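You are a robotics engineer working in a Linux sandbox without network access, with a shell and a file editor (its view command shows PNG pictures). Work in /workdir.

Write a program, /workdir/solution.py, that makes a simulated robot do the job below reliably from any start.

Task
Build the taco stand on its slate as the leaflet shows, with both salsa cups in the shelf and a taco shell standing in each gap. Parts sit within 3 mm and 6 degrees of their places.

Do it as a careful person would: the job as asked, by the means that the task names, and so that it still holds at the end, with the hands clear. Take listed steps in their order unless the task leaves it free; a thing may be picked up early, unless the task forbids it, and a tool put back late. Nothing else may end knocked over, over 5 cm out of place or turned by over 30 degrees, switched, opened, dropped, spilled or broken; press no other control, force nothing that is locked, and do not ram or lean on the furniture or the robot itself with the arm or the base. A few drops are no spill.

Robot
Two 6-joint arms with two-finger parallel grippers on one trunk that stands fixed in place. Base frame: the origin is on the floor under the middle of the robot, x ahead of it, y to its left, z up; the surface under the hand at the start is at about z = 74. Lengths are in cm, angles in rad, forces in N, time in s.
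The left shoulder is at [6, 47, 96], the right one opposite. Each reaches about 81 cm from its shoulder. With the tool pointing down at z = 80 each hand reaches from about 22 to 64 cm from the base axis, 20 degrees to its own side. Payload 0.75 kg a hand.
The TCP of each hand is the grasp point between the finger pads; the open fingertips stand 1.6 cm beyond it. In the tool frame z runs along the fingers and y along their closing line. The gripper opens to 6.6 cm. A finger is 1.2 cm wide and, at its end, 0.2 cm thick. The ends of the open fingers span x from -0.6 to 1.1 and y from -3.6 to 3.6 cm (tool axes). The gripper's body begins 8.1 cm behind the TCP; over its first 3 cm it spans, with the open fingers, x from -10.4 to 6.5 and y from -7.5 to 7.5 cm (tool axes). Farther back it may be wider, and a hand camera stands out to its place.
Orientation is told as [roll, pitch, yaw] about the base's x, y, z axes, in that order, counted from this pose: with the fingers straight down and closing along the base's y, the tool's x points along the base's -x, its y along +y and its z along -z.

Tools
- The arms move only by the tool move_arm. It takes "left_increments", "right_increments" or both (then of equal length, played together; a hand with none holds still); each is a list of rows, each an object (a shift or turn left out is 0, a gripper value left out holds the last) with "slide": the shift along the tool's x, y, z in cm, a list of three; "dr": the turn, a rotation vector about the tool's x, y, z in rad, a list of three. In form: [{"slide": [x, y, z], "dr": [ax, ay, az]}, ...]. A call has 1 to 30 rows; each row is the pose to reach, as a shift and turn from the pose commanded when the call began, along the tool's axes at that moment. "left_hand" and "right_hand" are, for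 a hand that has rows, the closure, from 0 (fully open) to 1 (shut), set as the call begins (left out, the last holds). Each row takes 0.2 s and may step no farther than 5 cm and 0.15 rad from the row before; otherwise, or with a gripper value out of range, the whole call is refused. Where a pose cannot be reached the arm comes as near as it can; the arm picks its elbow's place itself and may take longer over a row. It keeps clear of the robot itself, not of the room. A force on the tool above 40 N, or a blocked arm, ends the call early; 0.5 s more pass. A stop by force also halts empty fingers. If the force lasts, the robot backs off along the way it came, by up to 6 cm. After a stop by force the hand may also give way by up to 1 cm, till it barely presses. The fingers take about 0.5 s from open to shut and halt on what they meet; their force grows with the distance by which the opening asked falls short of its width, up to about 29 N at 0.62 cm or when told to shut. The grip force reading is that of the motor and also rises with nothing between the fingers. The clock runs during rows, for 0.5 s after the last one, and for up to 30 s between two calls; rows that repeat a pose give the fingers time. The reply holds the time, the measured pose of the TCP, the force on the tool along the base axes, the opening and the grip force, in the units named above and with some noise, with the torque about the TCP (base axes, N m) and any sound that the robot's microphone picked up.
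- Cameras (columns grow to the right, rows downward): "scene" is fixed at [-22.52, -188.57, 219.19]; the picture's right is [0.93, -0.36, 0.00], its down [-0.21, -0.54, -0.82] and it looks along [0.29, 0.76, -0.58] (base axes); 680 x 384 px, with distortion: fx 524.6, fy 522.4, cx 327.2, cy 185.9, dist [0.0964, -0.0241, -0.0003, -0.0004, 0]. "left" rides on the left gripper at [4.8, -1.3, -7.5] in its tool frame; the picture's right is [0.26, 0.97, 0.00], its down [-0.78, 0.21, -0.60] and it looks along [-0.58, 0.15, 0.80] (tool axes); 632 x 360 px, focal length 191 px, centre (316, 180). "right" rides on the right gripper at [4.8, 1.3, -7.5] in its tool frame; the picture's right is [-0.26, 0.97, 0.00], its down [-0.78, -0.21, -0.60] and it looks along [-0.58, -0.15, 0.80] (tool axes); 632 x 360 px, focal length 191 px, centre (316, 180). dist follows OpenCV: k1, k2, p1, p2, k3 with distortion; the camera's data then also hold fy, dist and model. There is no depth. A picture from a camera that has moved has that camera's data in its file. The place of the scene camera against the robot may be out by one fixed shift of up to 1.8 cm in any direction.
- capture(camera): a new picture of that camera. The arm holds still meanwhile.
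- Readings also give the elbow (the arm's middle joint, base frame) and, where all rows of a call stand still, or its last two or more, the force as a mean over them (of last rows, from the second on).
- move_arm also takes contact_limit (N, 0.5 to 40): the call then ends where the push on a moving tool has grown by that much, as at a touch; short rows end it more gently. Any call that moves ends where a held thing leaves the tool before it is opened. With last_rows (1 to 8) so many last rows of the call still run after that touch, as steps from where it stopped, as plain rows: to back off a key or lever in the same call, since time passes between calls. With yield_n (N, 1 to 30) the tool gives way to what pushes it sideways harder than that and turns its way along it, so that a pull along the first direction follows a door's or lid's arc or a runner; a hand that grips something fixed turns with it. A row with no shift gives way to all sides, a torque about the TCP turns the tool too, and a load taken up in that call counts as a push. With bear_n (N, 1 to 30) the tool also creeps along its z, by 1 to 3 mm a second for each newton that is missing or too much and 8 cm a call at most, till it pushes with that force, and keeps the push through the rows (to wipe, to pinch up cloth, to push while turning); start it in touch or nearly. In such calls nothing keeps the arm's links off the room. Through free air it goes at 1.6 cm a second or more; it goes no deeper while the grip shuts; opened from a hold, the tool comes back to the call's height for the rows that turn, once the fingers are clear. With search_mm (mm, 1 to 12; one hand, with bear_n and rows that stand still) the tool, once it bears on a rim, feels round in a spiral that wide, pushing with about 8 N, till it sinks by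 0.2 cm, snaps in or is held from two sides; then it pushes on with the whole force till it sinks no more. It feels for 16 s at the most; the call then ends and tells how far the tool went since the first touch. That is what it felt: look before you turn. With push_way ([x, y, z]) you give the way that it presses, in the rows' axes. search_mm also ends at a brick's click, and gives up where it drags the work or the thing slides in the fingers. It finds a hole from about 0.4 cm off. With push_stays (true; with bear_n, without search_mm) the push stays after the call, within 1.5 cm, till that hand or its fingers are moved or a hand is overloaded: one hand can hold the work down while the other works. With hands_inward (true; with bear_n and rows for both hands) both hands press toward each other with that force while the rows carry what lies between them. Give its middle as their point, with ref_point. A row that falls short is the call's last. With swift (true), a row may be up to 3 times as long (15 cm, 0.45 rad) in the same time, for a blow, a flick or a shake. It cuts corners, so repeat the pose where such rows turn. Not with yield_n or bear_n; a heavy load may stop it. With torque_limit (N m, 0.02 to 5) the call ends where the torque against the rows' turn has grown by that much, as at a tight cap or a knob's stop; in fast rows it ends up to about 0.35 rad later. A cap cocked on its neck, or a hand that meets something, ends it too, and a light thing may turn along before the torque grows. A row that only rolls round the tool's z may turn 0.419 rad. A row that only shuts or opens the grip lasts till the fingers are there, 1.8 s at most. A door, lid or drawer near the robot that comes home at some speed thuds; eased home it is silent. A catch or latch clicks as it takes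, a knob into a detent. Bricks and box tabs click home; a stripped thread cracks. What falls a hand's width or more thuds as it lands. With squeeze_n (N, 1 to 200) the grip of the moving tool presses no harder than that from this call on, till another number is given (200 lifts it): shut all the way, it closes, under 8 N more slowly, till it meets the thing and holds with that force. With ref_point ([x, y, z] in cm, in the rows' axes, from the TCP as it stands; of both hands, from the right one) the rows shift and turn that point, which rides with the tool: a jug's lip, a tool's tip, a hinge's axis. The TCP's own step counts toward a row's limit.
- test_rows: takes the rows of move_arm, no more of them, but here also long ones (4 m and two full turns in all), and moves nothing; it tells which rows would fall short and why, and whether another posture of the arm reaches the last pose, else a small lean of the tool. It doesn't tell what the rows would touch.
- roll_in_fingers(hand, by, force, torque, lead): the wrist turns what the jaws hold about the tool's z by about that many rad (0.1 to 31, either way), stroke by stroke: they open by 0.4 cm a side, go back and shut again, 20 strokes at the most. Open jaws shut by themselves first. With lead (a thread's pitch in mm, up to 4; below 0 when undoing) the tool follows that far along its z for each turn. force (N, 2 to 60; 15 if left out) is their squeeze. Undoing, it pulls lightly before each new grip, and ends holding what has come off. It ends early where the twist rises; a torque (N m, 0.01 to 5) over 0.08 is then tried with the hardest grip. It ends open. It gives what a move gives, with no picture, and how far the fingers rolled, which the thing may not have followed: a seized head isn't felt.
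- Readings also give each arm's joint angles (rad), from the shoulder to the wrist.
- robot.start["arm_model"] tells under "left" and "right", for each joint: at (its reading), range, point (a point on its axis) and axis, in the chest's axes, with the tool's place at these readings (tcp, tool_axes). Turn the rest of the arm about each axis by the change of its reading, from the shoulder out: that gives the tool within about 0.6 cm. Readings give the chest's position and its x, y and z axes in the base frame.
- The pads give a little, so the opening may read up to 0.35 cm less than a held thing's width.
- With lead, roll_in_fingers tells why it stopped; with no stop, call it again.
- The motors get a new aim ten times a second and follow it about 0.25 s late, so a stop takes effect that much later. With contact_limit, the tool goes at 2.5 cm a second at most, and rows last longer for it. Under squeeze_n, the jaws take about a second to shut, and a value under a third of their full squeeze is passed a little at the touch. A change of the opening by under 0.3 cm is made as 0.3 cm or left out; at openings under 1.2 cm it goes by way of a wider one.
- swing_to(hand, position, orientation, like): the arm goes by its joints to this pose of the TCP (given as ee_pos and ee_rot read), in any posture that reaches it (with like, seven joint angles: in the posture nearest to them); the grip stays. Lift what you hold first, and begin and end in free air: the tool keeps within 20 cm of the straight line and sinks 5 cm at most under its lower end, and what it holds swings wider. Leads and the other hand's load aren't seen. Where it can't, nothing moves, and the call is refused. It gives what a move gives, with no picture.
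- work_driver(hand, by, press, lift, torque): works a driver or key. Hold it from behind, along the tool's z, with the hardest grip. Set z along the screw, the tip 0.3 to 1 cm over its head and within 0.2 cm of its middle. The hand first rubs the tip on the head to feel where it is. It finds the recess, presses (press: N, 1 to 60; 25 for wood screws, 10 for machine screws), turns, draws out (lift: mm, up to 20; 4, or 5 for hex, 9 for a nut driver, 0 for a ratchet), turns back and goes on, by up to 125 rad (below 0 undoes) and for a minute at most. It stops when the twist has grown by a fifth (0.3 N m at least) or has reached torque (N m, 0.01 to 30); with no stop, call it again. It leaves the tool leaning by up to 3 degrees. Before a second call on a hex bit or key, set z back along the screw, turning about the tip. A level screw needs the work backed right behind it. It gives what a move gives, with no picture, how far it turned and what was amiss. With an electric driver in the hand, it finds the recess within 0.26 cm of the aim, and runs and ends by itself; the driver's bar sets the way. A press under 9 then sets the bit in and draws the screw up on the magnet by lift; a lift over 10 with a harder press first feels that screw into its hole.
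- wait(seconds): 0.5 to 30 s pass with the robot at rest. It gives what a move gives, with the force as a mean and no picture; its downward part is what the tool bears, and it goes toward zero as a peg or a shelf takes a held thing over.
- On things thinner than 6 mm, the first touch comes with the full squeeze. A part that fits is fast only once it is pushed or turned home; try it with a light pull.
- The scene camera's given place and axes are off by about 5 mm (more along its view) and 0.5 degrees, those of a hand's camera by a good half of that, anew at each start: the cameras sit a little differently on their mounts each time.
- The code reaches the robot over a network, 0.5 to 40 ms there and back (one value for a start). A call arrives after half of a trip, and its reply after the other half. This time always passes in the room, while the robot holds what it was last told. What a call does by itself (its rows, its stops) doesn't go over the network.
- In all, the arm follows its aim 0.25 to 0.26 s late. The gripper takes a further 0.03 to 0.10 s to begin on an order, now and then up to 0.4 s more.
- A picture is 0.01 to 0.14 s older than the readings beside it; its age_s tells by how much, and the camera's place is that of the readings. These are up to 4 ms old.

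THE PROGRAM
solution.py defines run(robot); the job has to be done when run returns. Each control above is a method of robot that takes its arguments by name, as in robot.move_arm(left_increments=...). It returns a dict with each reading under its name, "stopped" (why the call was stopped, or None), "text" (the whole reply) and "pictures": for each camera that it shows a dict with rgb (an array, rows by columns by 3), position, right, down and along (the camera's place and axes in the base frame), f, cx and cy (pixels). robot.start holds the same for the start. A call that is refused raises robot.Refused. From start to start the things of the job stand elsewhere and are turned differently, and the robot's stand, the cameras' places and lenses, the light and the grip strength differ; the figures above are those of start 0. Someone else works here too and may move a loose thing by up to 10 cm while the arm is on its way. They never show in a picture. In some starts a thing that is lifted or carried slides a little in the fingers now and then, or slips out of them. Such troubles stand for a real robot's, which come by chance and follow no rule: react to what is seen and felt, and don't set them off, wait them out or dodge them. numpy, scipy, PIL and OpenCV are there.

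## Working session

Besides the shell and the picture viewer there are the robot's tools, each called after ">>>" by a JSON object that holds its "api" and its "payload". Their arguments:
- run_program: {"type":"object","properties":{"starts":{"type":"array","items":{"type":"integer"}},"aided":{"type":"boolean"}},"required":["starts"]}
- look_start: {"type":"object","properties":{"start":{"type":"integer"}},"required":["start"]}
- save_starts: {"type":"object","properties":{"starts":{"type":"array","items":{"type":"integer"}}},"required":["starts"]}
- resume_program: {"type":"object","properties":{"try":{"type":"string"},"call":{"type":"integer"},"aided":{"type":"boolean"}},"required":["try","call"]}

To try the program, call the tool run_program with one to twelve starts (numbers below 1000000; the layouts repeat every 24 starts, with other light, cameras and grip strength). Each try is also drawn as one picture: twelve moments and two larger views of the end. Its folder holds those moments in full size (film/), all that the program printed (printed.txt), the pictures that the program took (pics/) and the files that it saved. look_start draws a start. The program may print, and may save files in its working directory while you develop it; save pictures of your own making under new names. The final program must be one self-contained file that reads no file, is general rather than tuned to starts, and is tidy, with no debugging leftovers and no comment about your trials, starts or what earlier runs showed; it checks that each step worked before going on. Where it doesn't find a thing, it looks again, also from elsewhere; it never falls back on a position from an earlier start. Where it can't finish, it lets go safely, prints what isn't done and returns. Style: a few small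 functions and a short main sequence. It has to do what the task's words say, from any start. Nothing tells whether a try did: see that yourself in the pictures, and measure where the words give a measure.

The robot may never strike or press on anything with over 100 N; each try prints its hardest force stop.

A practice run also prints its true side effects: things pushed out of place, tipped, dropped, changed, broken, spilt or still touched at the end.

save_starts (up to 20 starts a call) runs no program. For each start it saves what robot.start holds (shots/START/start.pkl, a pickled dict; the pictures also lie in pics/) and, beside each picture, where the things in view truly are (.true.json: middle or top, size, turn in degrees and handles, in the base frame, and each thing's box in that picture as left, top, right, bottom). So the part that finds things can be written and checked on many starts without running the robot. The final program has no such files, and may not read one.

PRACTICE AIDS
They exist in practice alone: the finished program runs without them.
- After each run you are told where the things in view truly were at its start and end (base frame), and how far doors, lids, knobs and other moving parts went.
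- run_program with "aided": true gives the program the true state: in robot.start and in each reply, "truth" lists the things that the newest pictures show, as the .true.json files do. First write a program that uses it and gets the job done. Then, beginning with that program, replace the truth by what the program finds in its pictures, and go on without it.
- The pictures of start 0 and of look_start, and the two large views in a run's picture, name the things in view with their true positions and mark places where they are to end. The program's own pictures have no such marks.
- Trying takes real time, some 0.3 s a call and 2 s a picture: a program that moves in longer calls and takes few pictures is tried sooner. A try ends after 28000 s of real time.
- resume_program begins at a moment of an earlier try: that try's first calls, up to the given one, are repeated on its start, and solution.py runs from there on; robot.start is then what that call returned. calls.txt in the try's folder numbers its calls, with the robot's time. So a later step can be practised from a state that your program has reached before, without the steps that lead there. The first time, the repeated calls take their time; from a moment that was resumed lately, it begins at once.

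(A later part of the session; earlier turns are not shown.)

```bash
cd /workdir && ls && wc -l src/* && cat dev.sh && cat src/a_geometry.py src/b_models.py
```

```text
__pycache__
armlib.py
ba14.pkl
bias.py
build.sh
cams14.pkl
cmds.py
col.py
cupdata.py
cupfit.py
cupfit2.py
cupshow.py
deck.py
dev.sh
devlog.py
dims.py
drops.py
errm.py
exp1.py
exp2.py
fake.py
fd.py
fin.py
fing.py
fing2.py
fit1.py
fit2.py
fo.py
inject.py
kin.py
lag.py
lib.py
logs.py
mk.sh
mont.py
near.py
ov.py
pics
play.py
rel.py
rel2.py
rp.py
rpl.py
runs
shots
show.py
solution.py
src
st.py
start0
sv.py
t1.py
t10.py
t11.py
t12.py
t13.py
t14.py
t15.py
t16.py
t17.py
t2.py
t3.py
t4.py
t5.py
t6.py
t7.py
t8.py
t9.py
tb.sh
tl.sh
tmp
tour.py
tour14.pkl
truth.py
vis0.py
wr.py
  202 src/a_geometry.py
  168 src/b_models.py
  120 src/c_world.py
  236 src/d_vision.py
  218 src/e_hand.py
  290 src/f_find.py
  209 src/g_plan.py
   44 src/h_seats.py
  269 src/i_skills.py
  147 src/z_main.py
 1903 total
#!/bin/bash
# development build
cd /workdir; cat src/[a-z]_*.py > lib.py; echo -e "\nLIMIT=14\ndef note(*a): pass\ndef dev_views(v): pass\ndef dev_true(f): return ''\ndef dev_check(w): return ''\ndef dev_review(w): pass" >> lib.py
cat src/[a-z]_*.py devlog.py $1 > solution.py; python -m py_compile solution.py
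"""Builds the taco stand: rails, dividers, shelf, salsa cups and taco shells.

The hand cameras are matched against models of the parts. One Kalman filter holds the places
of the parts and the errors of both arms, so every picture refines both. Each part is picked,
passed to the other hand where the reach asks for it, lined up under both cameras, set in,
and checked. Lengths are in cm, angles in rad, poses are 4 x 4 matrices.
"""
from collections import defaultdict, namedtuple
from itertools import chain, islice, product

import cv2
import numpy as np
from scipy.spatial import ConvexHull, cKDTree
from scipy.spatial.transform import Rotation

DEG = np.pi / 180
EYE = np.eye(4)
VERBOSE = False  # dev


class Trouble(Exception):
    """A step did not work out."""


# ---------------------------------------------------------------- poses

def shift(x=0.0, y=0.0, z=0.0):
    T = np.eye(4)
    T[:3, 3] = x, y, z
    return T


def turn(axis, angle):
    i, j = {"x": (1, 2), "y": (2, 0), "z": (0, 1)}[axis]
    T = EYE + np.zeros(np.shape(angle) + (1, 1))
    T[..., i, i] = T[..., j, j] = np.cos(angle)
    T[..., j, i] = np.sin(angle)
    T[..., i, j] = -T[..., j, i]
    return T


def pose_of(axes, point):
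    T = shift(*point)
    T[:3, :3] = Rotation.from_matrix(axes).as_matrix()
    return T


def inverse(T):
    out = np.eye(4)
    out[:3, :3] = T[:3, :3].T
    out[:3, 3] = -T[:3, :3].T @ T[:3, 3]
    return out


def apply(T, points):
    return points @ T[:3, :3].T + T[:3, 3]


def from_twist(twist):
    T = shift(*twist[:3])
    T[:3, :3] = cv2.Rodrigues(np.array(twist[3:], float))[0]
    return T


def to_twist(T):
    return np.r_[T[:3, 3], Rotation.from_matrix(T[:3, :3]).as_rotvec()]


def adjoint(T):
    """Takes a twist in the frame T to the frame in which T is given."""
    A = np.zeros((6, 6))
    A[:3, :3] = A[3:, 3:] = T[:3, :3]
    A[:3, 3:] = np.cross(T[:3, 3], T[:3, :3].T).T
    return A


def blend(A, B, share):
    return A @ from_twist(share * to_twist(inverse(A) @ B))


def norm(vectors):
    return np.linalg.norm(vectors, axis=-1)


def unit(vectors):
    return vectors / (norm(vectors)[..., None] + 1e-12)


def angle_between(A, B):
    return norm(to_twist(inverse(A) @ B)[3:])


def distance_between(A, B):
    return norm(A[:3, 3] - B[:3, 3])


def spread(x, y, z, about_x, about_y, about_z):
    """A pose covariance from standard deviations in cm and degrees."""
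    return np.diag(np.square([x, y, z, about_x * DEG, about_y * DEG, about_z * DEG]))


# ---------------------------------------------------------------- solids

class Prism:
    """An outline with holes, drawn out along z. Its paint is the brightness of top and side faces,
    then red and blue against green, all as logarithms of the ratio to the table."""

    def __init__(self, loops, low, high, paint, frame=EYE):
        self.loops = [np.array(loop, float) for loop in loops]
        self.paint, self.frame = np.array(paint), frame
        self.low = np.r_[self.loops[0].min(0) - 1e-3, low]
        self.high = np.r_[self.loops[0].max(0) + 1e-3, high]
        self.corners = np.concatenate(self.loops)
        self.sides = np.concatenate([np.roll(loop, -1, 0) - loop for loop in self.loops])
        self.normals = unit(np.c_[self.sides[:, 1], -self.sides[:, 0], np.zeros(len(self.sides))])

    def edges(self):
        """Rows of: both ends of an edge and the normals of its two faces."""
        count = len(self.corners)
        before = np.concatenate([np.roll(n, 1, 0) for n in np.split(self.normals, np.cumsum(list(map(len, self.loops)))[:-1])])
        a0, b0, a1, b1 = (apply(self.frame, np.c_[xy, np.full(count, z)])
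                          for z in (self.low[2], self.high[2]) for xy in (self.corners, self.corners + self.sides))
        side, before, up = (n @ self.frame[:3, :3].T for n in (self.normals, before, np.tile([0, 0, 1.0], (count, 1))))
        return np.concatenate([np.stack(e, 1) for e in ((a0, b0, side, -up), (a1, b1, side, up), (a0, a1, side, before))])

    def points(self, step):
        """Points on the edges and the flat faces."""
        lines = [np.linspace(a, b, int(norm(b - a) / step) + 2)[:-1] for a, b in self.edges()[:, :2]]
        grid = np.array(list(product(*(np.arange(a + step, b, 1.5 * step) for a, b in zip(self.low[:2], self.high[:2])))))
        inside = [p for p in grid if sum(cv2.pointPolygonTest(loop.astype(np.float32), tuple(p), False) > 0
                                         for loop in self.loops) == 1]
        faces = [apply(self.frame, np.array([[*p, z] for p in inside]).reshape(-1, 3)) for z in (self.low[2], self.high[2])]
        return np.concatenate(lines + faces)

    def hit(self, T, origin, rays):
        """Which rays meet the prism, how far away, and how much the face there looks upward."""
        T = T @ self.frame
        start, rays = apply(inverse(T), origin), rays @ T[:3, :3] + 1e-10
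        t0, t1 = (self.low - start) / rays, (self.high - start) / rays
        enter, leave = np.minimum(t0, t1).max(1).clip(0), np.maximum(t0, t1).min(1)
        index = np.flatnonzero(enter < leave)
        if not len(index):
            return index, enter[index], enter[index]
        rays, enter, offset = rays[index], enter[index], self.corners - start[:2]
        across = rays[:, :1] * self.sides[:, 1] - rays[:, 1:2] * self.sides[:, 0] + 1e-14
        t = (offset[:, 0] * self.sides[:, 1] - offset[:, 1] * self.sides[:, 0]) / across
        along = (offset[:, 0] * rays[:, 1:2] - offset[:, 1] * rays[:, :1]) / across
        crossed = (along >= 0) & (along < 1) & (t > enter[:, None])
        on_cap = crossed.sum(1) % 2 == 1
        t = np.where(crossed, t, np.inf)
        distance = np.where(on_cap, enter, t.min(1))
        upward = np.where(on_cap, -np.sign(rays[:, 2]) * T[2, 2], (self.normals @ T[2, :3])[t.argmin(1)])
        met = distance <= leave[index]
        return index[met], distance[met], upward[met]


class Hull:
    """The convex hull of some corners."""

    def __init__(self, corners):
        self.corners = np.array(corners, float)
        hull = ConvexHull(self.corners)
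        self.planes = np.unique(hull.equations.round(6), axis=0)
        pairs = np.unique(np.sort(hull.simplices[:, [0, 1, 1, 2, 0, 2]].reshape(-1, 2)), axis=0)
        self.points = np.concatenate([np.linspace(a, b, int(norm(b - a)) + 2) for a, b in self.corners[pairs]])

    def distance(self, points):
        return (points @ self.planes[:, :3].T + self.planes[:, 3]).max(1)

    def entry(self, T, origin, rays, margin):
        """How far each ray goes till it meets the hull, grown by the margin."""
        height = self.planes[:, :3] @ apply(inverse(T), origin) + self.planes[:, 3] - margin
        slope = rays @ T[:3, :3] @ self.planes[:, :3].T + 1e-10
        t = -height / slope
        enter, leave = np.where(slope < 0, t, 0).max(1), np.where(slope > 0, t, np.inf).min(1)
        return np.where(enter < leave, enter, np.inf)


def rectangle(half_x, half_y, x=0.0, y=0.0):
    return np.array([[-1, -1], [1, -1], [1, 1], [-1, 1]]) * [half_x, half_y] + [x, y]


def circle(radius, x=0.0):
    angle = np.arange(24) * 15 * DEG
    return np.c_[x + radius * np.cos(angle), radius * np.sin(angle)]


def arch(half_width, foot, top, power=2.0):
    angle = np.linspace(0, np.pi, 25)
    x, z = np.sign(np.cos(angle)) * abs(np.cos(angle)) ** (2 / power), abs(np.sin(angle)) ** (2 / power)
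    return list(zip(half_width * x, foot + (top - foot) * z))


def notch(x, half_width, mouth, depth, chamfer):
    """A chamfered slot in an outline: cut upward and run through to the right, or downward and to the left."""
    way = np.sign(depth)
    half = [(half_width + chamfer, mouth), (half_width, mouth + way * chamfer), (half_width, mouth + depth)]
    return [(x - way * w, z) for w, z in half] + [(x + way * w, z) for w, z in half[::-1]]


def box(xs, ys, zs):
    return list(product(xs, ys, zs))


# ---------------------------------------------------------------- the parts
# Each has its origin in the middle of its foot and x along its length.

TABLE_Z = 74.0
SLATE_TOP, GROOVE_DEPTH, GROOVE_Y = 1.6, 0.8, 2.2
RAIL_TOP, TAB_X, TAB_TOP = 3.4, 10.8, 4.2
SLOTS = -12.8 + 4.6 * np.arange(5)
SLOT_DEPTH = 1.3
HOLE_X = 5.32
SHELL_FOOT, SHELL_HEIGHT, SHELL_LEAN = 0.91, 6.14, 0.126
UPRIGHT = turn("x", 90 * DEG)
WOOD = (-0.7, -1.2, 0.17, -0.25)


def slate_solids():
    grooves = [rectangle(14.1, 0.45, y=y)[::-1] for y in (-GROOVE_Y, GROOVE_Y)]
    return [Prism([rectangle(16, 8.5)] + grooves, 0, SLATE_TOP, (-0.39, -1.4, -0.06, 0.15)),
            Prism([rectangle(15, 4)], 0.1, SLATE_TOP - GROOVE_DEPTH, (-1.5, -1.5, -0.06, 0.15))]


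def rail_solids():
    tab = [(TAB_X + 1.2, RAIL_TOP), (TAB_X + 1.2, TAB_TOP - 0.2), (TAB_X + 1.0, TAB_TOP),
           (TAB_X - 1.0, TAB_TOP), (TAB_X - 1.2, TAB_TOP - 0.2), (TAB_X - 1.2, RAIL_TOP)]
    slots = [p for x in SLOTS[::-1] for p in notch(x, 0.35, RAIL_TOP, -SLOT_DEPTH, 0.2)]
    outline = [(-14, 0.2), (-13.8, 0), (13.8, 0), (14, 0.2), (14, RAIL_TOP)] + tab + slots + [(-14, RAIL_TOP)]
    return [Prism([outline], -0.4, 0.4, (-0.17, -0.85, 0.22, -0.3), UPRIGHT)]


def divider_solids():
    notches = [p for x in (-GROOVE_Y, GROOVE_Y) for p in notch(x, 0.46, 0, SLOT_DEPTH, 0.22)]
    outline = [(-5.6, 0)] + notches + [(5.6, 0)] + arch(5.6, 1.2, 6.8)
    return [Prism([outline], -0.3, 0.3, (-0.5, -1.0, -0.55, -0.32), UPRIGHT)]


def shelf_solids():
    holes = [loop[::-1] for s in (-1, 1) for loop in (rectangle(0.48, 1.26, s * GROOVE_Y), circle(2.1, s * HOLE_X))]
    return [Prism([rectangle(8, 2.8)] + holes, 0, 0.8, (-0.92, -1.5, 0.88, 0.03))]


def cup_solids():
    """Stacked rings. The inside gets darker toward the floor."""
    def ring(outer, inner, low, high, paint):
        return Prism([circle(outer), circle(inner)[::-1]], low, high, paint)
    white = (0, 0, -0.03, 0.04)
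    solids = [ring(2.06, 1.82, 4.98, 5.08, (0.1, 0, -0.04, 0.08)), Prism([circle(1.385)], 0, 0.1, white),
              Prism([circle(1.375)], 0.1, 0.33, (-1.3, -1.3, -0.04, 0.08))]
    for k in range(6):
        radius, low, shade = 1.6 + 0.106 * k, 0.83 * k, 0.12 * (k - 5)
        solids += [ring(radius, radius - 0.21, low, low + 0.83, white),
                   ring(radius - 0.21, radius - 0.26 if k else 1.385, low, low + 0.83, (shade, shade, -0.04, 0.08))]
    return solids


def shell_solids():
    paint = (-0.3, -0.68, 0.2, -0.55)
    wall = [(-6.38, 0), (6.38, 0)] + arch(6.38, 1.3, SHELL_HEIGHT / np.cos(SHELL_LEAN), 1.76)
    stand = shift(y=-SHELL_FOOT) @ turn("x", 90 * DEG + SHELL_LEAN)
    return [Prism([wall], -0.18, 0, paint, turn("z", angle) @ stand) for angle in (0, np.pi)] + [
        Prism([rectangle(6.38, SHELL_FOOT - 0.1)], 0, 0.18, (-0.68, -0.68, 0.2, -0.55))]


def rack_solids(half_x, half_y, bar_x):
    return [Prism([rectangle(half_x, half_y)], 0, 0.6, WOOD)] + [
        Prism([rectangle(0.5, half_y, x)], 0.6, 1.7, WOOD) for x in (-bar_x, bar_x)]


def rest_solids():
    return [Prism([rectangle(0.58, 3.6, x)], 0, 1.2, (-0.4, -1.0, 0.17, -0.25)) for x in (-1, 1)]


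def leaflet_solids():
    return [Prism([rectangle(21, 15.1, y=15.1)], -0.4, 0, (0, 0, -0.05, 0.13), turn("x", 61 * DEG))]


class Shape:
    def __init__(self, solids):
        self.solids = solids
        self.edges = np.concatenate([solid.edges() for solid in solids])
        points = np.concatenate([solid.points(0.5) for solid in solids])
        self.points = points[np.unique((points / 0.35).round(), axis=0, return_index=True)[1]]
        self.corners = np.array(box(*zip(points.min(0), points.max(0))))
        self.middle = self.corners.mean(0)
        self.radius = norm(self.corners[0] - self.middle)
        self.hull = Hull(self.corners)
        self.feet = self.corners[::2] * [0.7, 0.7, 0]
        self.faces = ConvexHull(points).equations


SHAPES = {kind: Shape(solids) for kind, solids in {
    "slate": slate_solids(), "rail": rail_solids(), "divider": divider_solids(), "shelf": shelf_solids(),
    "cup": cup_solids(), "shell": shell_solids(), "rail rack": rack_solids(9, 3.7, 7.5),
    "divider rack": rack_solids(5, 9.2, 4.1), "shelf rest": rest_solids(), "leaflet": leaflet_solids()}.items()}

COUNTS = {"rail": 2, "divider": 5, "shelf": 1, "cup": 2, "shell": 4}
STOCK = {"rail rack": ("rail", [shift(0, y, 0.6) for y in (-2.1, 2.1)]),
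         "divider rack": ("divider", [shift(0, 3.8 * k, 0.6) for k in range(-2, 3)]),
         "shelf rest": ("shelf", [shift(z=1.2)])}


# ---------------------------------------------------------------- the robot

SHOULDERS = {"left": np.array([6, 47, 96.0]), "right": np.array([6, -47, 96.0])}
ELBOW, FOREARM, WRIST_TO_TCP = (5.955, 0, 30), 30.0, 19.97
UPPER_ARM, UPPER_BEND = np.hypot(ELBOW[0], ELBOW[2]), np.arctan2(ELBOW[0], ELBOW[2])
JOINT_LOW = np.array([-2.9, -1.7, UPPER_BEND + 0.24, -2.9, 0.22, -2.9])
JOINT_HIGH = np.array([2.9, 1.17, 2.9, 2.9, 2.1, 2.9])
JOINT_AXES = (2, 1, 1, 2, 1, 2)
TOOL_DOWN = turn("y", np.pi)
FULL_OPENING = 6.6
FINGER_TIP = np.array([0.33, 0, 1.73])
FINGER_END = box((-0.15, 0.82), (0, 0.24), (1.73,)) + [
    (-2.05, 0.53, -3.6), (1.7, 0.53, -3.6), (-1.7, 2.52, -3.6), (1.9, 2.52, -3.6)]
FINGER = [Hull(FINGER_END), Hull(FINGER_END[4:] + box((-2.6, 2.6), (0.55, 2.55), (-4.8, -5.8)) + box((-1.5, 1.5), (0.55, 2.55), (-8.1,)))]
PALM = [Hull(box((-2.4, 2.4), (-7.5, 7.5), (-8.1, -12.5))), Hull(box((-10.5, -2), (-2.4, 2.4), (-9.5, -15))),
        Hull(box((2, 6.5), (-2.6, 2.6), (-7.6, -11))), Hull(box((-3, 3), (-3.5, 3.5), (-12.5, -23)))]
FOREARM_HULL = Hull(box((-3.5, 3.5), (-3.5, 3.5), (-3, FOREARM)))
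DECK = Hull(box((0, 18), (-70, 70), (75, 83.5)))
MOUNTS = {side: turn("z", way * 14.82 * DEG) @ shift(5, 0, -7.4) @ turn("y", -36.65 * DEG) @ turn("z", 90 * DEG)
          for side, way in (("left", -1), ("right", 1))}
FOCAL, CENTRE, PICTURE = 191.2, np.array([315.5, 179.5]), np.array([632, 360])


def link_frames(side, joints):
    """The frame of each link; the last one is the tool's."""
    steps = [shift(*SHOULDERS[side]), EYE, shift(*ELBOW), shift(z=FOREARM), EYE, shift(z=WRIST_TO_TCP)]
    frames = [EYE]
    for step, axis, angle in zip(steps, JOINT_AXES, joints):
        frames.append(frames[-1] @ step @ turn("xyz"[axis], angle))
    return frames[1:]


def solve_joints(side, tool):
    """The joint angles for one tool pose or many, with a straight arm where it lies too far away."""
    x, y, z = (tool[..., :3, 3] - WRIST_TO_TCP * tool[..., :3, 2] - SHOULDERS[side]).T
    bend = np.arccos(np.clip((x * x + y * y + z * z - UPPER_ARM ** 2 - FOREARM ** 2) / (2 * UPPER_ARM * FOREARM), -1, 1))
    waist = np.arctan2(y, x)
    lift = (np.arctan2(np.hypot(x, y), z) - UPPER_BEND
            - np.arctan2(FOREARM * np.sin(bend), UPPER_ARM + FOREARM * np.cos(bend)))
    M = turn("y", -lift - bend - UPPER_BEND) @ turn("z", -waist) @ tool
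    return np.array([waist, lift, bend + UPPER_BEND, np.arctan2(M[..., 1, 2], M[..., 0, 2]),
                     np.arccos(np.clip(M[..., 2, 2], -1, 1)), np.arctan2(M[..., 2, 1], -M[..., 2, 0])]).T


def joint_lags(side, joints):
    """How far the command runs ahead of each joint: to bear the arm's weight, and to beat friction."""
    links = np.array(link_frames(side, joints))
    at, axes = links[:, :3, 3], links[range(6), :3, JOINT_AXES]
    gripper = at[3] + links[5, :3, :3] @ [-0.6, 0, 8]
    moments = [0.775 * at[2] + 0.375 * at[3] + 0.85 * gripper - 2 * at[1], 0.85 * (gripper - at[3])]
    shoulder, wrist = 0.0981 * np.sum(np.cross(moments, [0, 0, -1]) * axes[[1, 3]], 1)
    return (np.array([0, 0.13 - 0.18 * shoulder, 0, -1.13 * wrist, 0, 0]) * DEG,
            np.array([0.12, 0.56 + 0.08 * shoulder, 0.33, 0.16, 0.14, 0.16]) * DEG)


def finger_frames(opening):
    return [np.diag([1, way, 1, 1.0]) @ shift(y=opening / 2) for way in (1, -1)]


def gripper_hulls(tool, opening):
    return ([(hull, tool @ frame) for frame in finger_frames(opening) for hull in FINGER]
            + [(hull, tool) for hull in PALM])


def tool_reading(reply, side):
    return shift(*reply[side + "_ee_pos"]) @ pose_of(
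        Rotation.from_euler("xyz", reply[side + "_ee_rot"]).as_matrix(), (0, 0, 0)) @ TOOL_DOWN
```

```bash
cd /workdir && cat src/c_world.py src/d_vision.py
```

```text
# ---------------------------------------------------------------- what is known about the room

class Frame:
    """An uncertain pose that rides on a parent frame. It takes six places in the world's covariance."""

    def __init__(self, world, parent, local, doubt):
        self.world, self.block = world, slice(len(world.cov), len(world.cov) + 6)
        world.cov = np.pad(world.cov, (0, 6))
        world.frames.append(self)
        self.reset(parent, local, doubt)

    def reset(self, parent, local, doubt):
        self.parent, self.local = parent, local
        self.world.cov[self.block] = self.world.cov[:, self.block] = 0
        self.loosen(doubt)

    def attach(self, parent, doubt):
        self.reset(parent, (inverse(parent.pose()) if parent else EYE) @ self.pose(), doubt)

    def loosen(self, doubt, axes=None):
        """Adds a doubt, told in the frame's own axes or in these."""
        A = np.eye(6) if axes is None else adjoint(inverse(self.pose()) @ axes)
        self.world.cov[self.block, self.block] += A @ doubt @ A.T

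    def fade(self, keep, doubt):
        self.local = blend(EYE, self.local, keep)
        self.world.cov[self.block] *= keep
        self.world.cov[:, self.block] *= keep
        self.loosen((1 - keep ** 2) * doubt)

    def pose(self):
        return self.parent.pose() @ self.local if self.parent else self.local

    def motions(self):
        return adjoint(self.pose())

    def jacobian(self):
        J = self.parent.jacobian() if self.parent else np.zeros((6, len(self.world.cov)))
        J[:, self.block] = self.motions()
        return J

    def correct(self, step):
        self.local = self.local @ from_twist(step)


class Linkage(Frame):
    """An arm's six joints: what they read, and by how much they truly differ from that."""

    def __init__(self, world, base, side, doubt):
        super().__init__(world, base, EYE, doubt)
        self.side, self.reading, self.offsets = side, np.zeros(6), np.zeros(6)

    def links(self, joints=None):
        joints = self.reading if joints is None else joints
        return [self.parent.pose() @ frame for frame in link_frames(self.side, joints + self.offsets)]

    def pose(self):
        return self.links()[-1]

    def motions(self):
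        links = np.array(self.links())
        axes = links[range(6), :3, JOINT_AXES]
        return np.c_[np.cross(links[:, :3, 3], axes), axes].T

    def correct(self, step):
        self.offsets = self.offsets + step


class Thing(Frame):
    def __init__(self, world, kind, parent, local, doubt):
        super().__init__(world, parent, local, doubt)
        self.kind, self.shape, self.seat = kind, SHAPES[kind], None
        world.things.append(self)

    def body(self):
        return self.shape, self.pose()

    def points(self):
        return apply(self.pose(), self.shape.points)

    def middle(self):
        return apply(self.pose(), self.shape.middle)

    def unsettle(self, doubt):
        """Adds a doubt that is told in the room's axes, about the point under the thing's middle."""
        self.loosen(doubt, shift(*self.middle()[:2], self.points()[:, 2].min()))


class World:
    def __init__(self):
        self.cov, self.frames, self.things, self.hands, self.slate = np.zeros((0, 0)), [], [], [], None
        self.last_known = {}

    def all(self, kind):
        return [thing for thing in self.things if thing.kind == kind]

    def without(self, *things):
        return [thing for thing in self.things if thing not in things]

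    def riders(self, support):
        return [thing for thing in self.things if thing.parent is support]

    def forget(self, thing):
        self.things, self.last_known[thing.kind] = self.without(thing), thing.pose()

    def relation(self, frame, other):
        """How the frame moves against the other one with each unknown, and the covariance of that."""
        G = adjoint(inverse(frame.pose())) @ (frame.jacobian() - other.jacobian())
        return G, G @ self.cov @ G.T

    def absorb(self, G, doubt, twist, information):
        """Kalman update with a relation that was found to be off by the twist."""
        cross = self.cov @ G.T
        step = cross @ np.linalg.solve(doubt, twist)
        self.cov -= cross @ np.linalg.solve(np.eye(6) + information @ doubt, information) @ cross.T
        self.cov = (self.cov + self.cov.T) / 2
        for frame in self.frames:
            frame.correct(step[frame.block])


# ---------------------------------------------------------------- matching models to a picture

Edges = namedtuple("Edges", "points pixels normals contrast")
Match = namedtuple("Match", "twist information quality count")
TO_PAINT = np.array([[0, 1, 0], [1, -1, 0], [0, -1, 1.0]])
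CHROMA_WEIGHT = np.array([1, 2.5, 2.5])
MODEL_DOUBT = spread(0.015, 0.015, 0.015, 0.08, 0.08, 0.08)
GROUP_DOUBT = spread(0.15, 0.15, 0.15, 1, 1, 1)
GOOD_MATCH = defaultdict(lambda: 0.42, cup=0.36, rail=0.3, slate=0.47)
WEAK_MATCH = 0.3


def project(camera, points):
    local = apply(inverse(camera), points)
    return CENTRE + FOCAL * local[..., :2] / local[..., 2:].clip(0.5)


def rays_through(camera, pixels):
    return unit(np.c_[(pixels - CENTRE) / FOCAL, np.ones(len(pixels))] @ camera[:3, :3].T)


def in_picture(pixels, border=3):
    return np.all((pixels > border) & (pixels < PICTURE - 1 - border), -1)


def cast(bodies, origin, rays):
    """The distance to the first of the bodies along each ray, and the paint seen there."""
    nearest, paint = np.full(len(rays), np.inf), np.zeros((len(rays), 3))
    for shape, T in bodies:
        towards = apply(T, shape.middle) - origin
        near = np.flatnonzero(towards @ towards - (rays @ towards) ** 2 < shape.radius ** 2)
        for solid in shape.solids if len(near) else []:
            index, distance, upward = solid.hit(T, origin, rays[near])
            closer = distance < nearest[near[index]]
            index = near[index[closer]]
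            top, side = solid.paint[:2]
            nearest[index], paint[index] = distance[closer], solid.paint[1:]
            paint[index, 0] += (top - side) * upward[closer].clip(0)
    return nearest, paint


def robot_distance(hulls, origin, rays):
    return np.min([hull.entry(T, origin, rays, margin) for hull, T, margin in hulls], 0)


def outline_points(shape, T, origin, most):
    """Evenly spread points on those edges of a body that may show, with the edges' directions."""
    ends, faces = apply(T, shape.edges[:, :2]), shape.edges[:, 2:] @ T[:3, :3].T
    facing = np.sum((origin - ends[:, :1]) * faces, 2) > 0
    ends = ends[facing.any(1) & ((np.sum(faces[:, 0] * faces[:, 1], 1) < 0.9) | ~facing.all(1))]
    sizes = np.r_[0, np.cumsum(FOCAL * norm(unit(ends[:, 1] - origin) - unit(ends[:, 0] - origin)))]
    place = np.interp(np.arange(1, sizes[-1], max(2.5, sizes[-1] / most)), sizes, np.arange(len(sizes)))
    ends = ends[place.astype(int)]
    return ends[:, 0] + (place % 1)[:, None] * (ends[:, 1] - ends[:, 0]), unit(ends[:, 1] - ends[:, 0])


def visible_edges(camera, targets, bodies, hulls):
    """Where the camera should see edges of the targets, and the change of paint across them."""
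    origin = camera[:3, 3]
    points, ways = map(np.concatenate, zip(*(outline_points(*body, origin, 900 / len(targets) ** 0.5) for body in targets)))
    pixels = project(camera, points)
    keep = in_picture(pixels) & ((points - origin) @ camera[:3, 2] > 1)
    points, ways, pixels = points[keep], ways[keep], pixels[keep]
    rays = unit(points - origin)
    keep = np.minimum(cast(bodies, origin, rays)[0], robot_distance(hulls, origin, rays)) > norm(points - origin) - 0.05
    points, ways, pixels = points[keep], ways[keep], pixels[keep]
    normals = unit(project(camera, points + 0.01 * ways) - pixels)[:, ::-1] * [1, -1]
    sides = [cast(bodies, origin, rays_through(camera, pixels + way * 0.8 * normals))[1] for way in (1, -1)]
    contrast = (sides[0] - sides[1]) * CHROMA_WEIGHT
    return Edges(*(values[norm(contrast) > 0.15] for values in (points, pixels, normals, contrast)))


def edge_jacobian(camera, frame, edges):
    """How far each edge moves along its normal, in pixels, with a twist of the frame."""
    local = apply(inverse(camera), edges.points)
    slope = np.c_[edges.normals, -np.sum(edges.normals * local[:, :2], 1) / local[:, 2]] * FOCAL / local[:, 2:]
    slope = slope @ camera[:3, :3].T @ frame[:3, :3]
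    return np.c_[slope, np.cross(apply(inverse(frame), edges.points), slope)]


def edge_response(rgb, edges, reach, window):
    """Across each edge in half pixels: the strength of the expected change of paint, and a score from 0 to 1."""
    line = edges.pixels[:, None] + edges.normals[:, None] * np.arange(-reach - 1, reach + 1.1, 0.5)[:, None]
    beside = edges.normals[:, None, ::-1] * [1, -1]
    colour = sum(cv2.remap(rgb, (line + k * beside).astype(np.float32), None, cv2.INTER_LINEAR,
                           borderMode=cv2.BORDER_REPLICATE) for k in (-1, 0, 1)) / 3
    change = (colour[:, 4:] - colour[:, :-4]) / (cv2.blur(colour, (window, 1))[:, 2:-2] + 6) @ TO_PAINT.T * CHROMA_WEIGHT
    strength = np.sum(change * unit(edges.contrast)[:, None], 2).clip(0)
    agreement = strength ** 2 / (np.sum(change ** 2, 2) + 1e-4)
    return strength, strength / (strength + 0.08 + 0.05 * norm(edges.contrast)[:, None]) * agreement


def coarse_step(rgb, edges, J, twist, doubt, leeway, blur):
    """Searches widely for the twist that brings most edges onto matching ones in the picture."""
    reach = int(min(4 * blur + 2, 45))
    score = cv2.GaussianBlur(edge_response(rgb, edges, reach, 13)[1], (0, 1), blur / 2 + 0.6)
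    random, mean, strictness = np.random.default_rng(0), np.zeros(6), np.linalg.inv(doubt)
    for _ in range(6):
        steps = mean + random.standard_normal((700, 6)) @ np.linalg.cholesky(leeway).T
        columns = np.clip(np.rint(2 * (steps @ J.T + reach)).astype(int), 0, 4 * reach)
        unlikely = np.sum((twist + steps) @ strictness * (twist + steps), 1)
        best = steps[np.argsort(0.002 * unlikely - score[np.arange(len(J)), columns].mean(1))[:50]]
        mean, leeway = best.mean(0), 1.3 * np.cov(best.T) + 0.02 * leeway
    return mean


def fine_step(rgb, edges, J, twist, doubt):
    """Least squares onto the nearest matching edges."""
    strength, score = edge_response(rgb, edges, 4, 41)
    before, here, after = strength[:, :-2], strength[:, 1:-1], strength[:, 2:]
    places = np.arange(-3.5, 3.6, 0.5) + 0.25 * ((before - after) / (before - 2 * here + after - 1e-9)).clip(-1, 1)
    peaks = score[:, 1:-1] * ((here >= before) & (here > after))
    step, strictness, rows = np.zeros(6), np.linalg.inv(doubt), np.arange(len(J))
    for width in (2.0, 1.5, 1.0, 1.0, 1.0):
        weights = peaks * np.exp(-0.5 * ((places - (J @ step)[:, None]) / width) ** 2)
        weight, place = weights.max(1), places[rows, weights.argmax(1)]
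        information = J.T @ (J * weight[:, None])
        step = np.linalg.solve(information + strictness, J.T @ (weight * place) - strictness @ twist)
    return step, information, np.average(weight, weights=norm(edges.contrast).clip(0, 1) ** 2)


def match_edges(rgb, camera, frame, doubt, edges_after):
    """Finds the twist of a frame that fits the picture; edges_after(motion) gives the edges that ride with it."""
    twist, leeway, found = np.zeros(6), doubt, None
    for _ in range(7):
        moved = frame @ from_twist(twist)
        edges = edges_after(moved @ inverse(frame))
        count = len(edges.points)
        if count < 15:
            return None
        edges = Edges(*(values[::count // 300 + 1] for values in edges))
        J = edge_jacobian(camera, moved, edges)
        blur = np.sqrt(np.mean(np.sum(J @ leeway * J, 1)))
        if blur > 1.3 and not found:
            step = coarse_step(rgb, edges, J, twist, doubt, leeway, blur)
            leeway = np.linalg.inv(np.linalg.inv(leeway) + J.T @ J / len(J) * 40 / blur ** 2)
            twist = to_twist(from_twist(twist) @ from_twist(step))
            continue
        step, information, quality = fine_step(rgb, edges, J, twist, doubt)
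        twist = to_twist(from_twist(twist) @ from_twist(step))
        found = Match(twist, information, quality, count)
        if np.std(J @ step) < 0.4:
            break
    return found


def range_doubt(camera, shape, pose):
    """A small thing that looks a little larger or smaller than its model would pass for nearer or farther."""
    sight = np.r_[apply(inverse(pose), camera[:3, 3]) - shape.middle, 0, 0, 0] * 0.03 / shape.radius
    return np.outer(sight, sight)


def convinces(found, kind):
    """A weak match will do where it finds the thing about where it was expected."""
    return bool(found and found.quality > (WEAK_MATCH if norm(found.twist[:3]) < 0.7 else GOOD_MATCH[kind]))


class View:
    """A picture of a hand camera, with the readings of both arms at its time."""

    def __init__(self, hand, picture):
        self.hand, self.world, self.rgb = hand, hand.world, picture["rgb"].astype(np.float32)
        self.readings = [(h, h.joints, h.opening) for h in self.world.hands]
        self.matches = {}
        self.settle()

    def recall(self):
        for hand, joints, opening in self.readings:
            hand.assume(joints, opening)
        self.settle()
        return self

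    def settle(self):
        self.camera = self.hand.camera.pose()
        self.hulls = [(hull, T, 0.12) for hull, T in self.hand.hulls()[:4]] + [
            (hull, T, 0.4) for hand in self.world.hands if hand is not self.hand for hull, T in hand.hulls()]

    def match(self, frame, targets, others, doubt):
        def edges_after(motion):
            moved = [(shape, motion @ T) for shape, T in targets]
            return visible_edges(self.camera, moved, moved + others, self.hulls)
        return match_edges(self.rgb, self.camera, frame, doubt, edges_after)

    def refine(self, things, model_doubt):
        """Matches things that move with the first of them, and takes a good match into the world."""
        G, doubt = self.world.relation(things[0], self.hand.camera)
        doubt += model_doubt + range_doubt(self.camera, *things[0].body())
        others = [thing.body() for thing in self.world.without(*things)]
        found = self.match(things[0].pose(), [thing.body() for thing in things], others, doubt)
        if convinces(found, things[-1].kind):
            self.world.absorb(G, doubt, found.twist, found.information)
            self.settle()
        return found

    def study(self, things=None):
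        """Goes through the things in view, the surest and largest first."""
        def rank(thing):
            doubt = self.world.relation(thing, self.hand.camera)[1]
            seen = in_picture(project(self.camera, thing.points()[::20])).mean()
            return -seen * thing.shape.radius / np.sqrt(np.trace(doubt[:3, :3]) + 25 * np.trace(doubt[3:, 3:]))
        for thing in sorted(things or [thing for thing in self.world.things if thing.kind != "leaflet"], key=rank):
            riders = self.world.riders(thing)
            if riders and np.trace(self.world.relation(thing, self.hand.camera)[1]) > 0.2:
                self.refine([thing] + riders, GROUP_DOUBT)
            self.matches[thing] = self.refine([thing], MODEL_DOUBT)
        return self

    def shows(self, thing):
        return convinces(self.matches.get(thing), thing.kind)

    def find_fingers(self):
        """Finds how the camera sits on its mount, from the outline of the fingers."""
        tool = self.hand.tool.pose()

        def edges_after(motion):
            parts = []
            for frame in finger_frames(self.hand.opening):
                corners = apply(motion @ tool @ frame, FINGER[0].corners)
                pixels = project(self.camera, corners)
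                ring = ConvexHull(pixels).vertices
                for a, b in zip(ring, np.roll(ring, -1)):
                    tip, root = sorted((a, b))
                    if tip < 4 and norm(pixels[a] - pixels[b]) > 8:
                        points = corners[tip] + np.linspace(0.1, 0.7, 20 if root >= 4 else 6)[:, None] * (corners[root] - corners[tip])
                        outward = unit(pixels[b] - pixels[a])[::-1] * [1, -1]
                        parts.append((points, project(self.camera, points), np.tile(outward, (len(points), 1)),
                                      np.tile([1.0, 0, 0], (len(points), 1))))
            return Edges(*map(np.concatenate, zip(*parts)))
        G, doubt = self.world.relation(self.hand.tool, self.hand.camera)
        found = match_edges(self.rgb, self.camera, tool, doubt + MODEL_DOUBT, edges_after)
        if found and found.quality > 0.5:
            self.world.absorb(G, doubt + MODEL_DOUBT, found.twist, found.information)
            self.settle()
        return found
```

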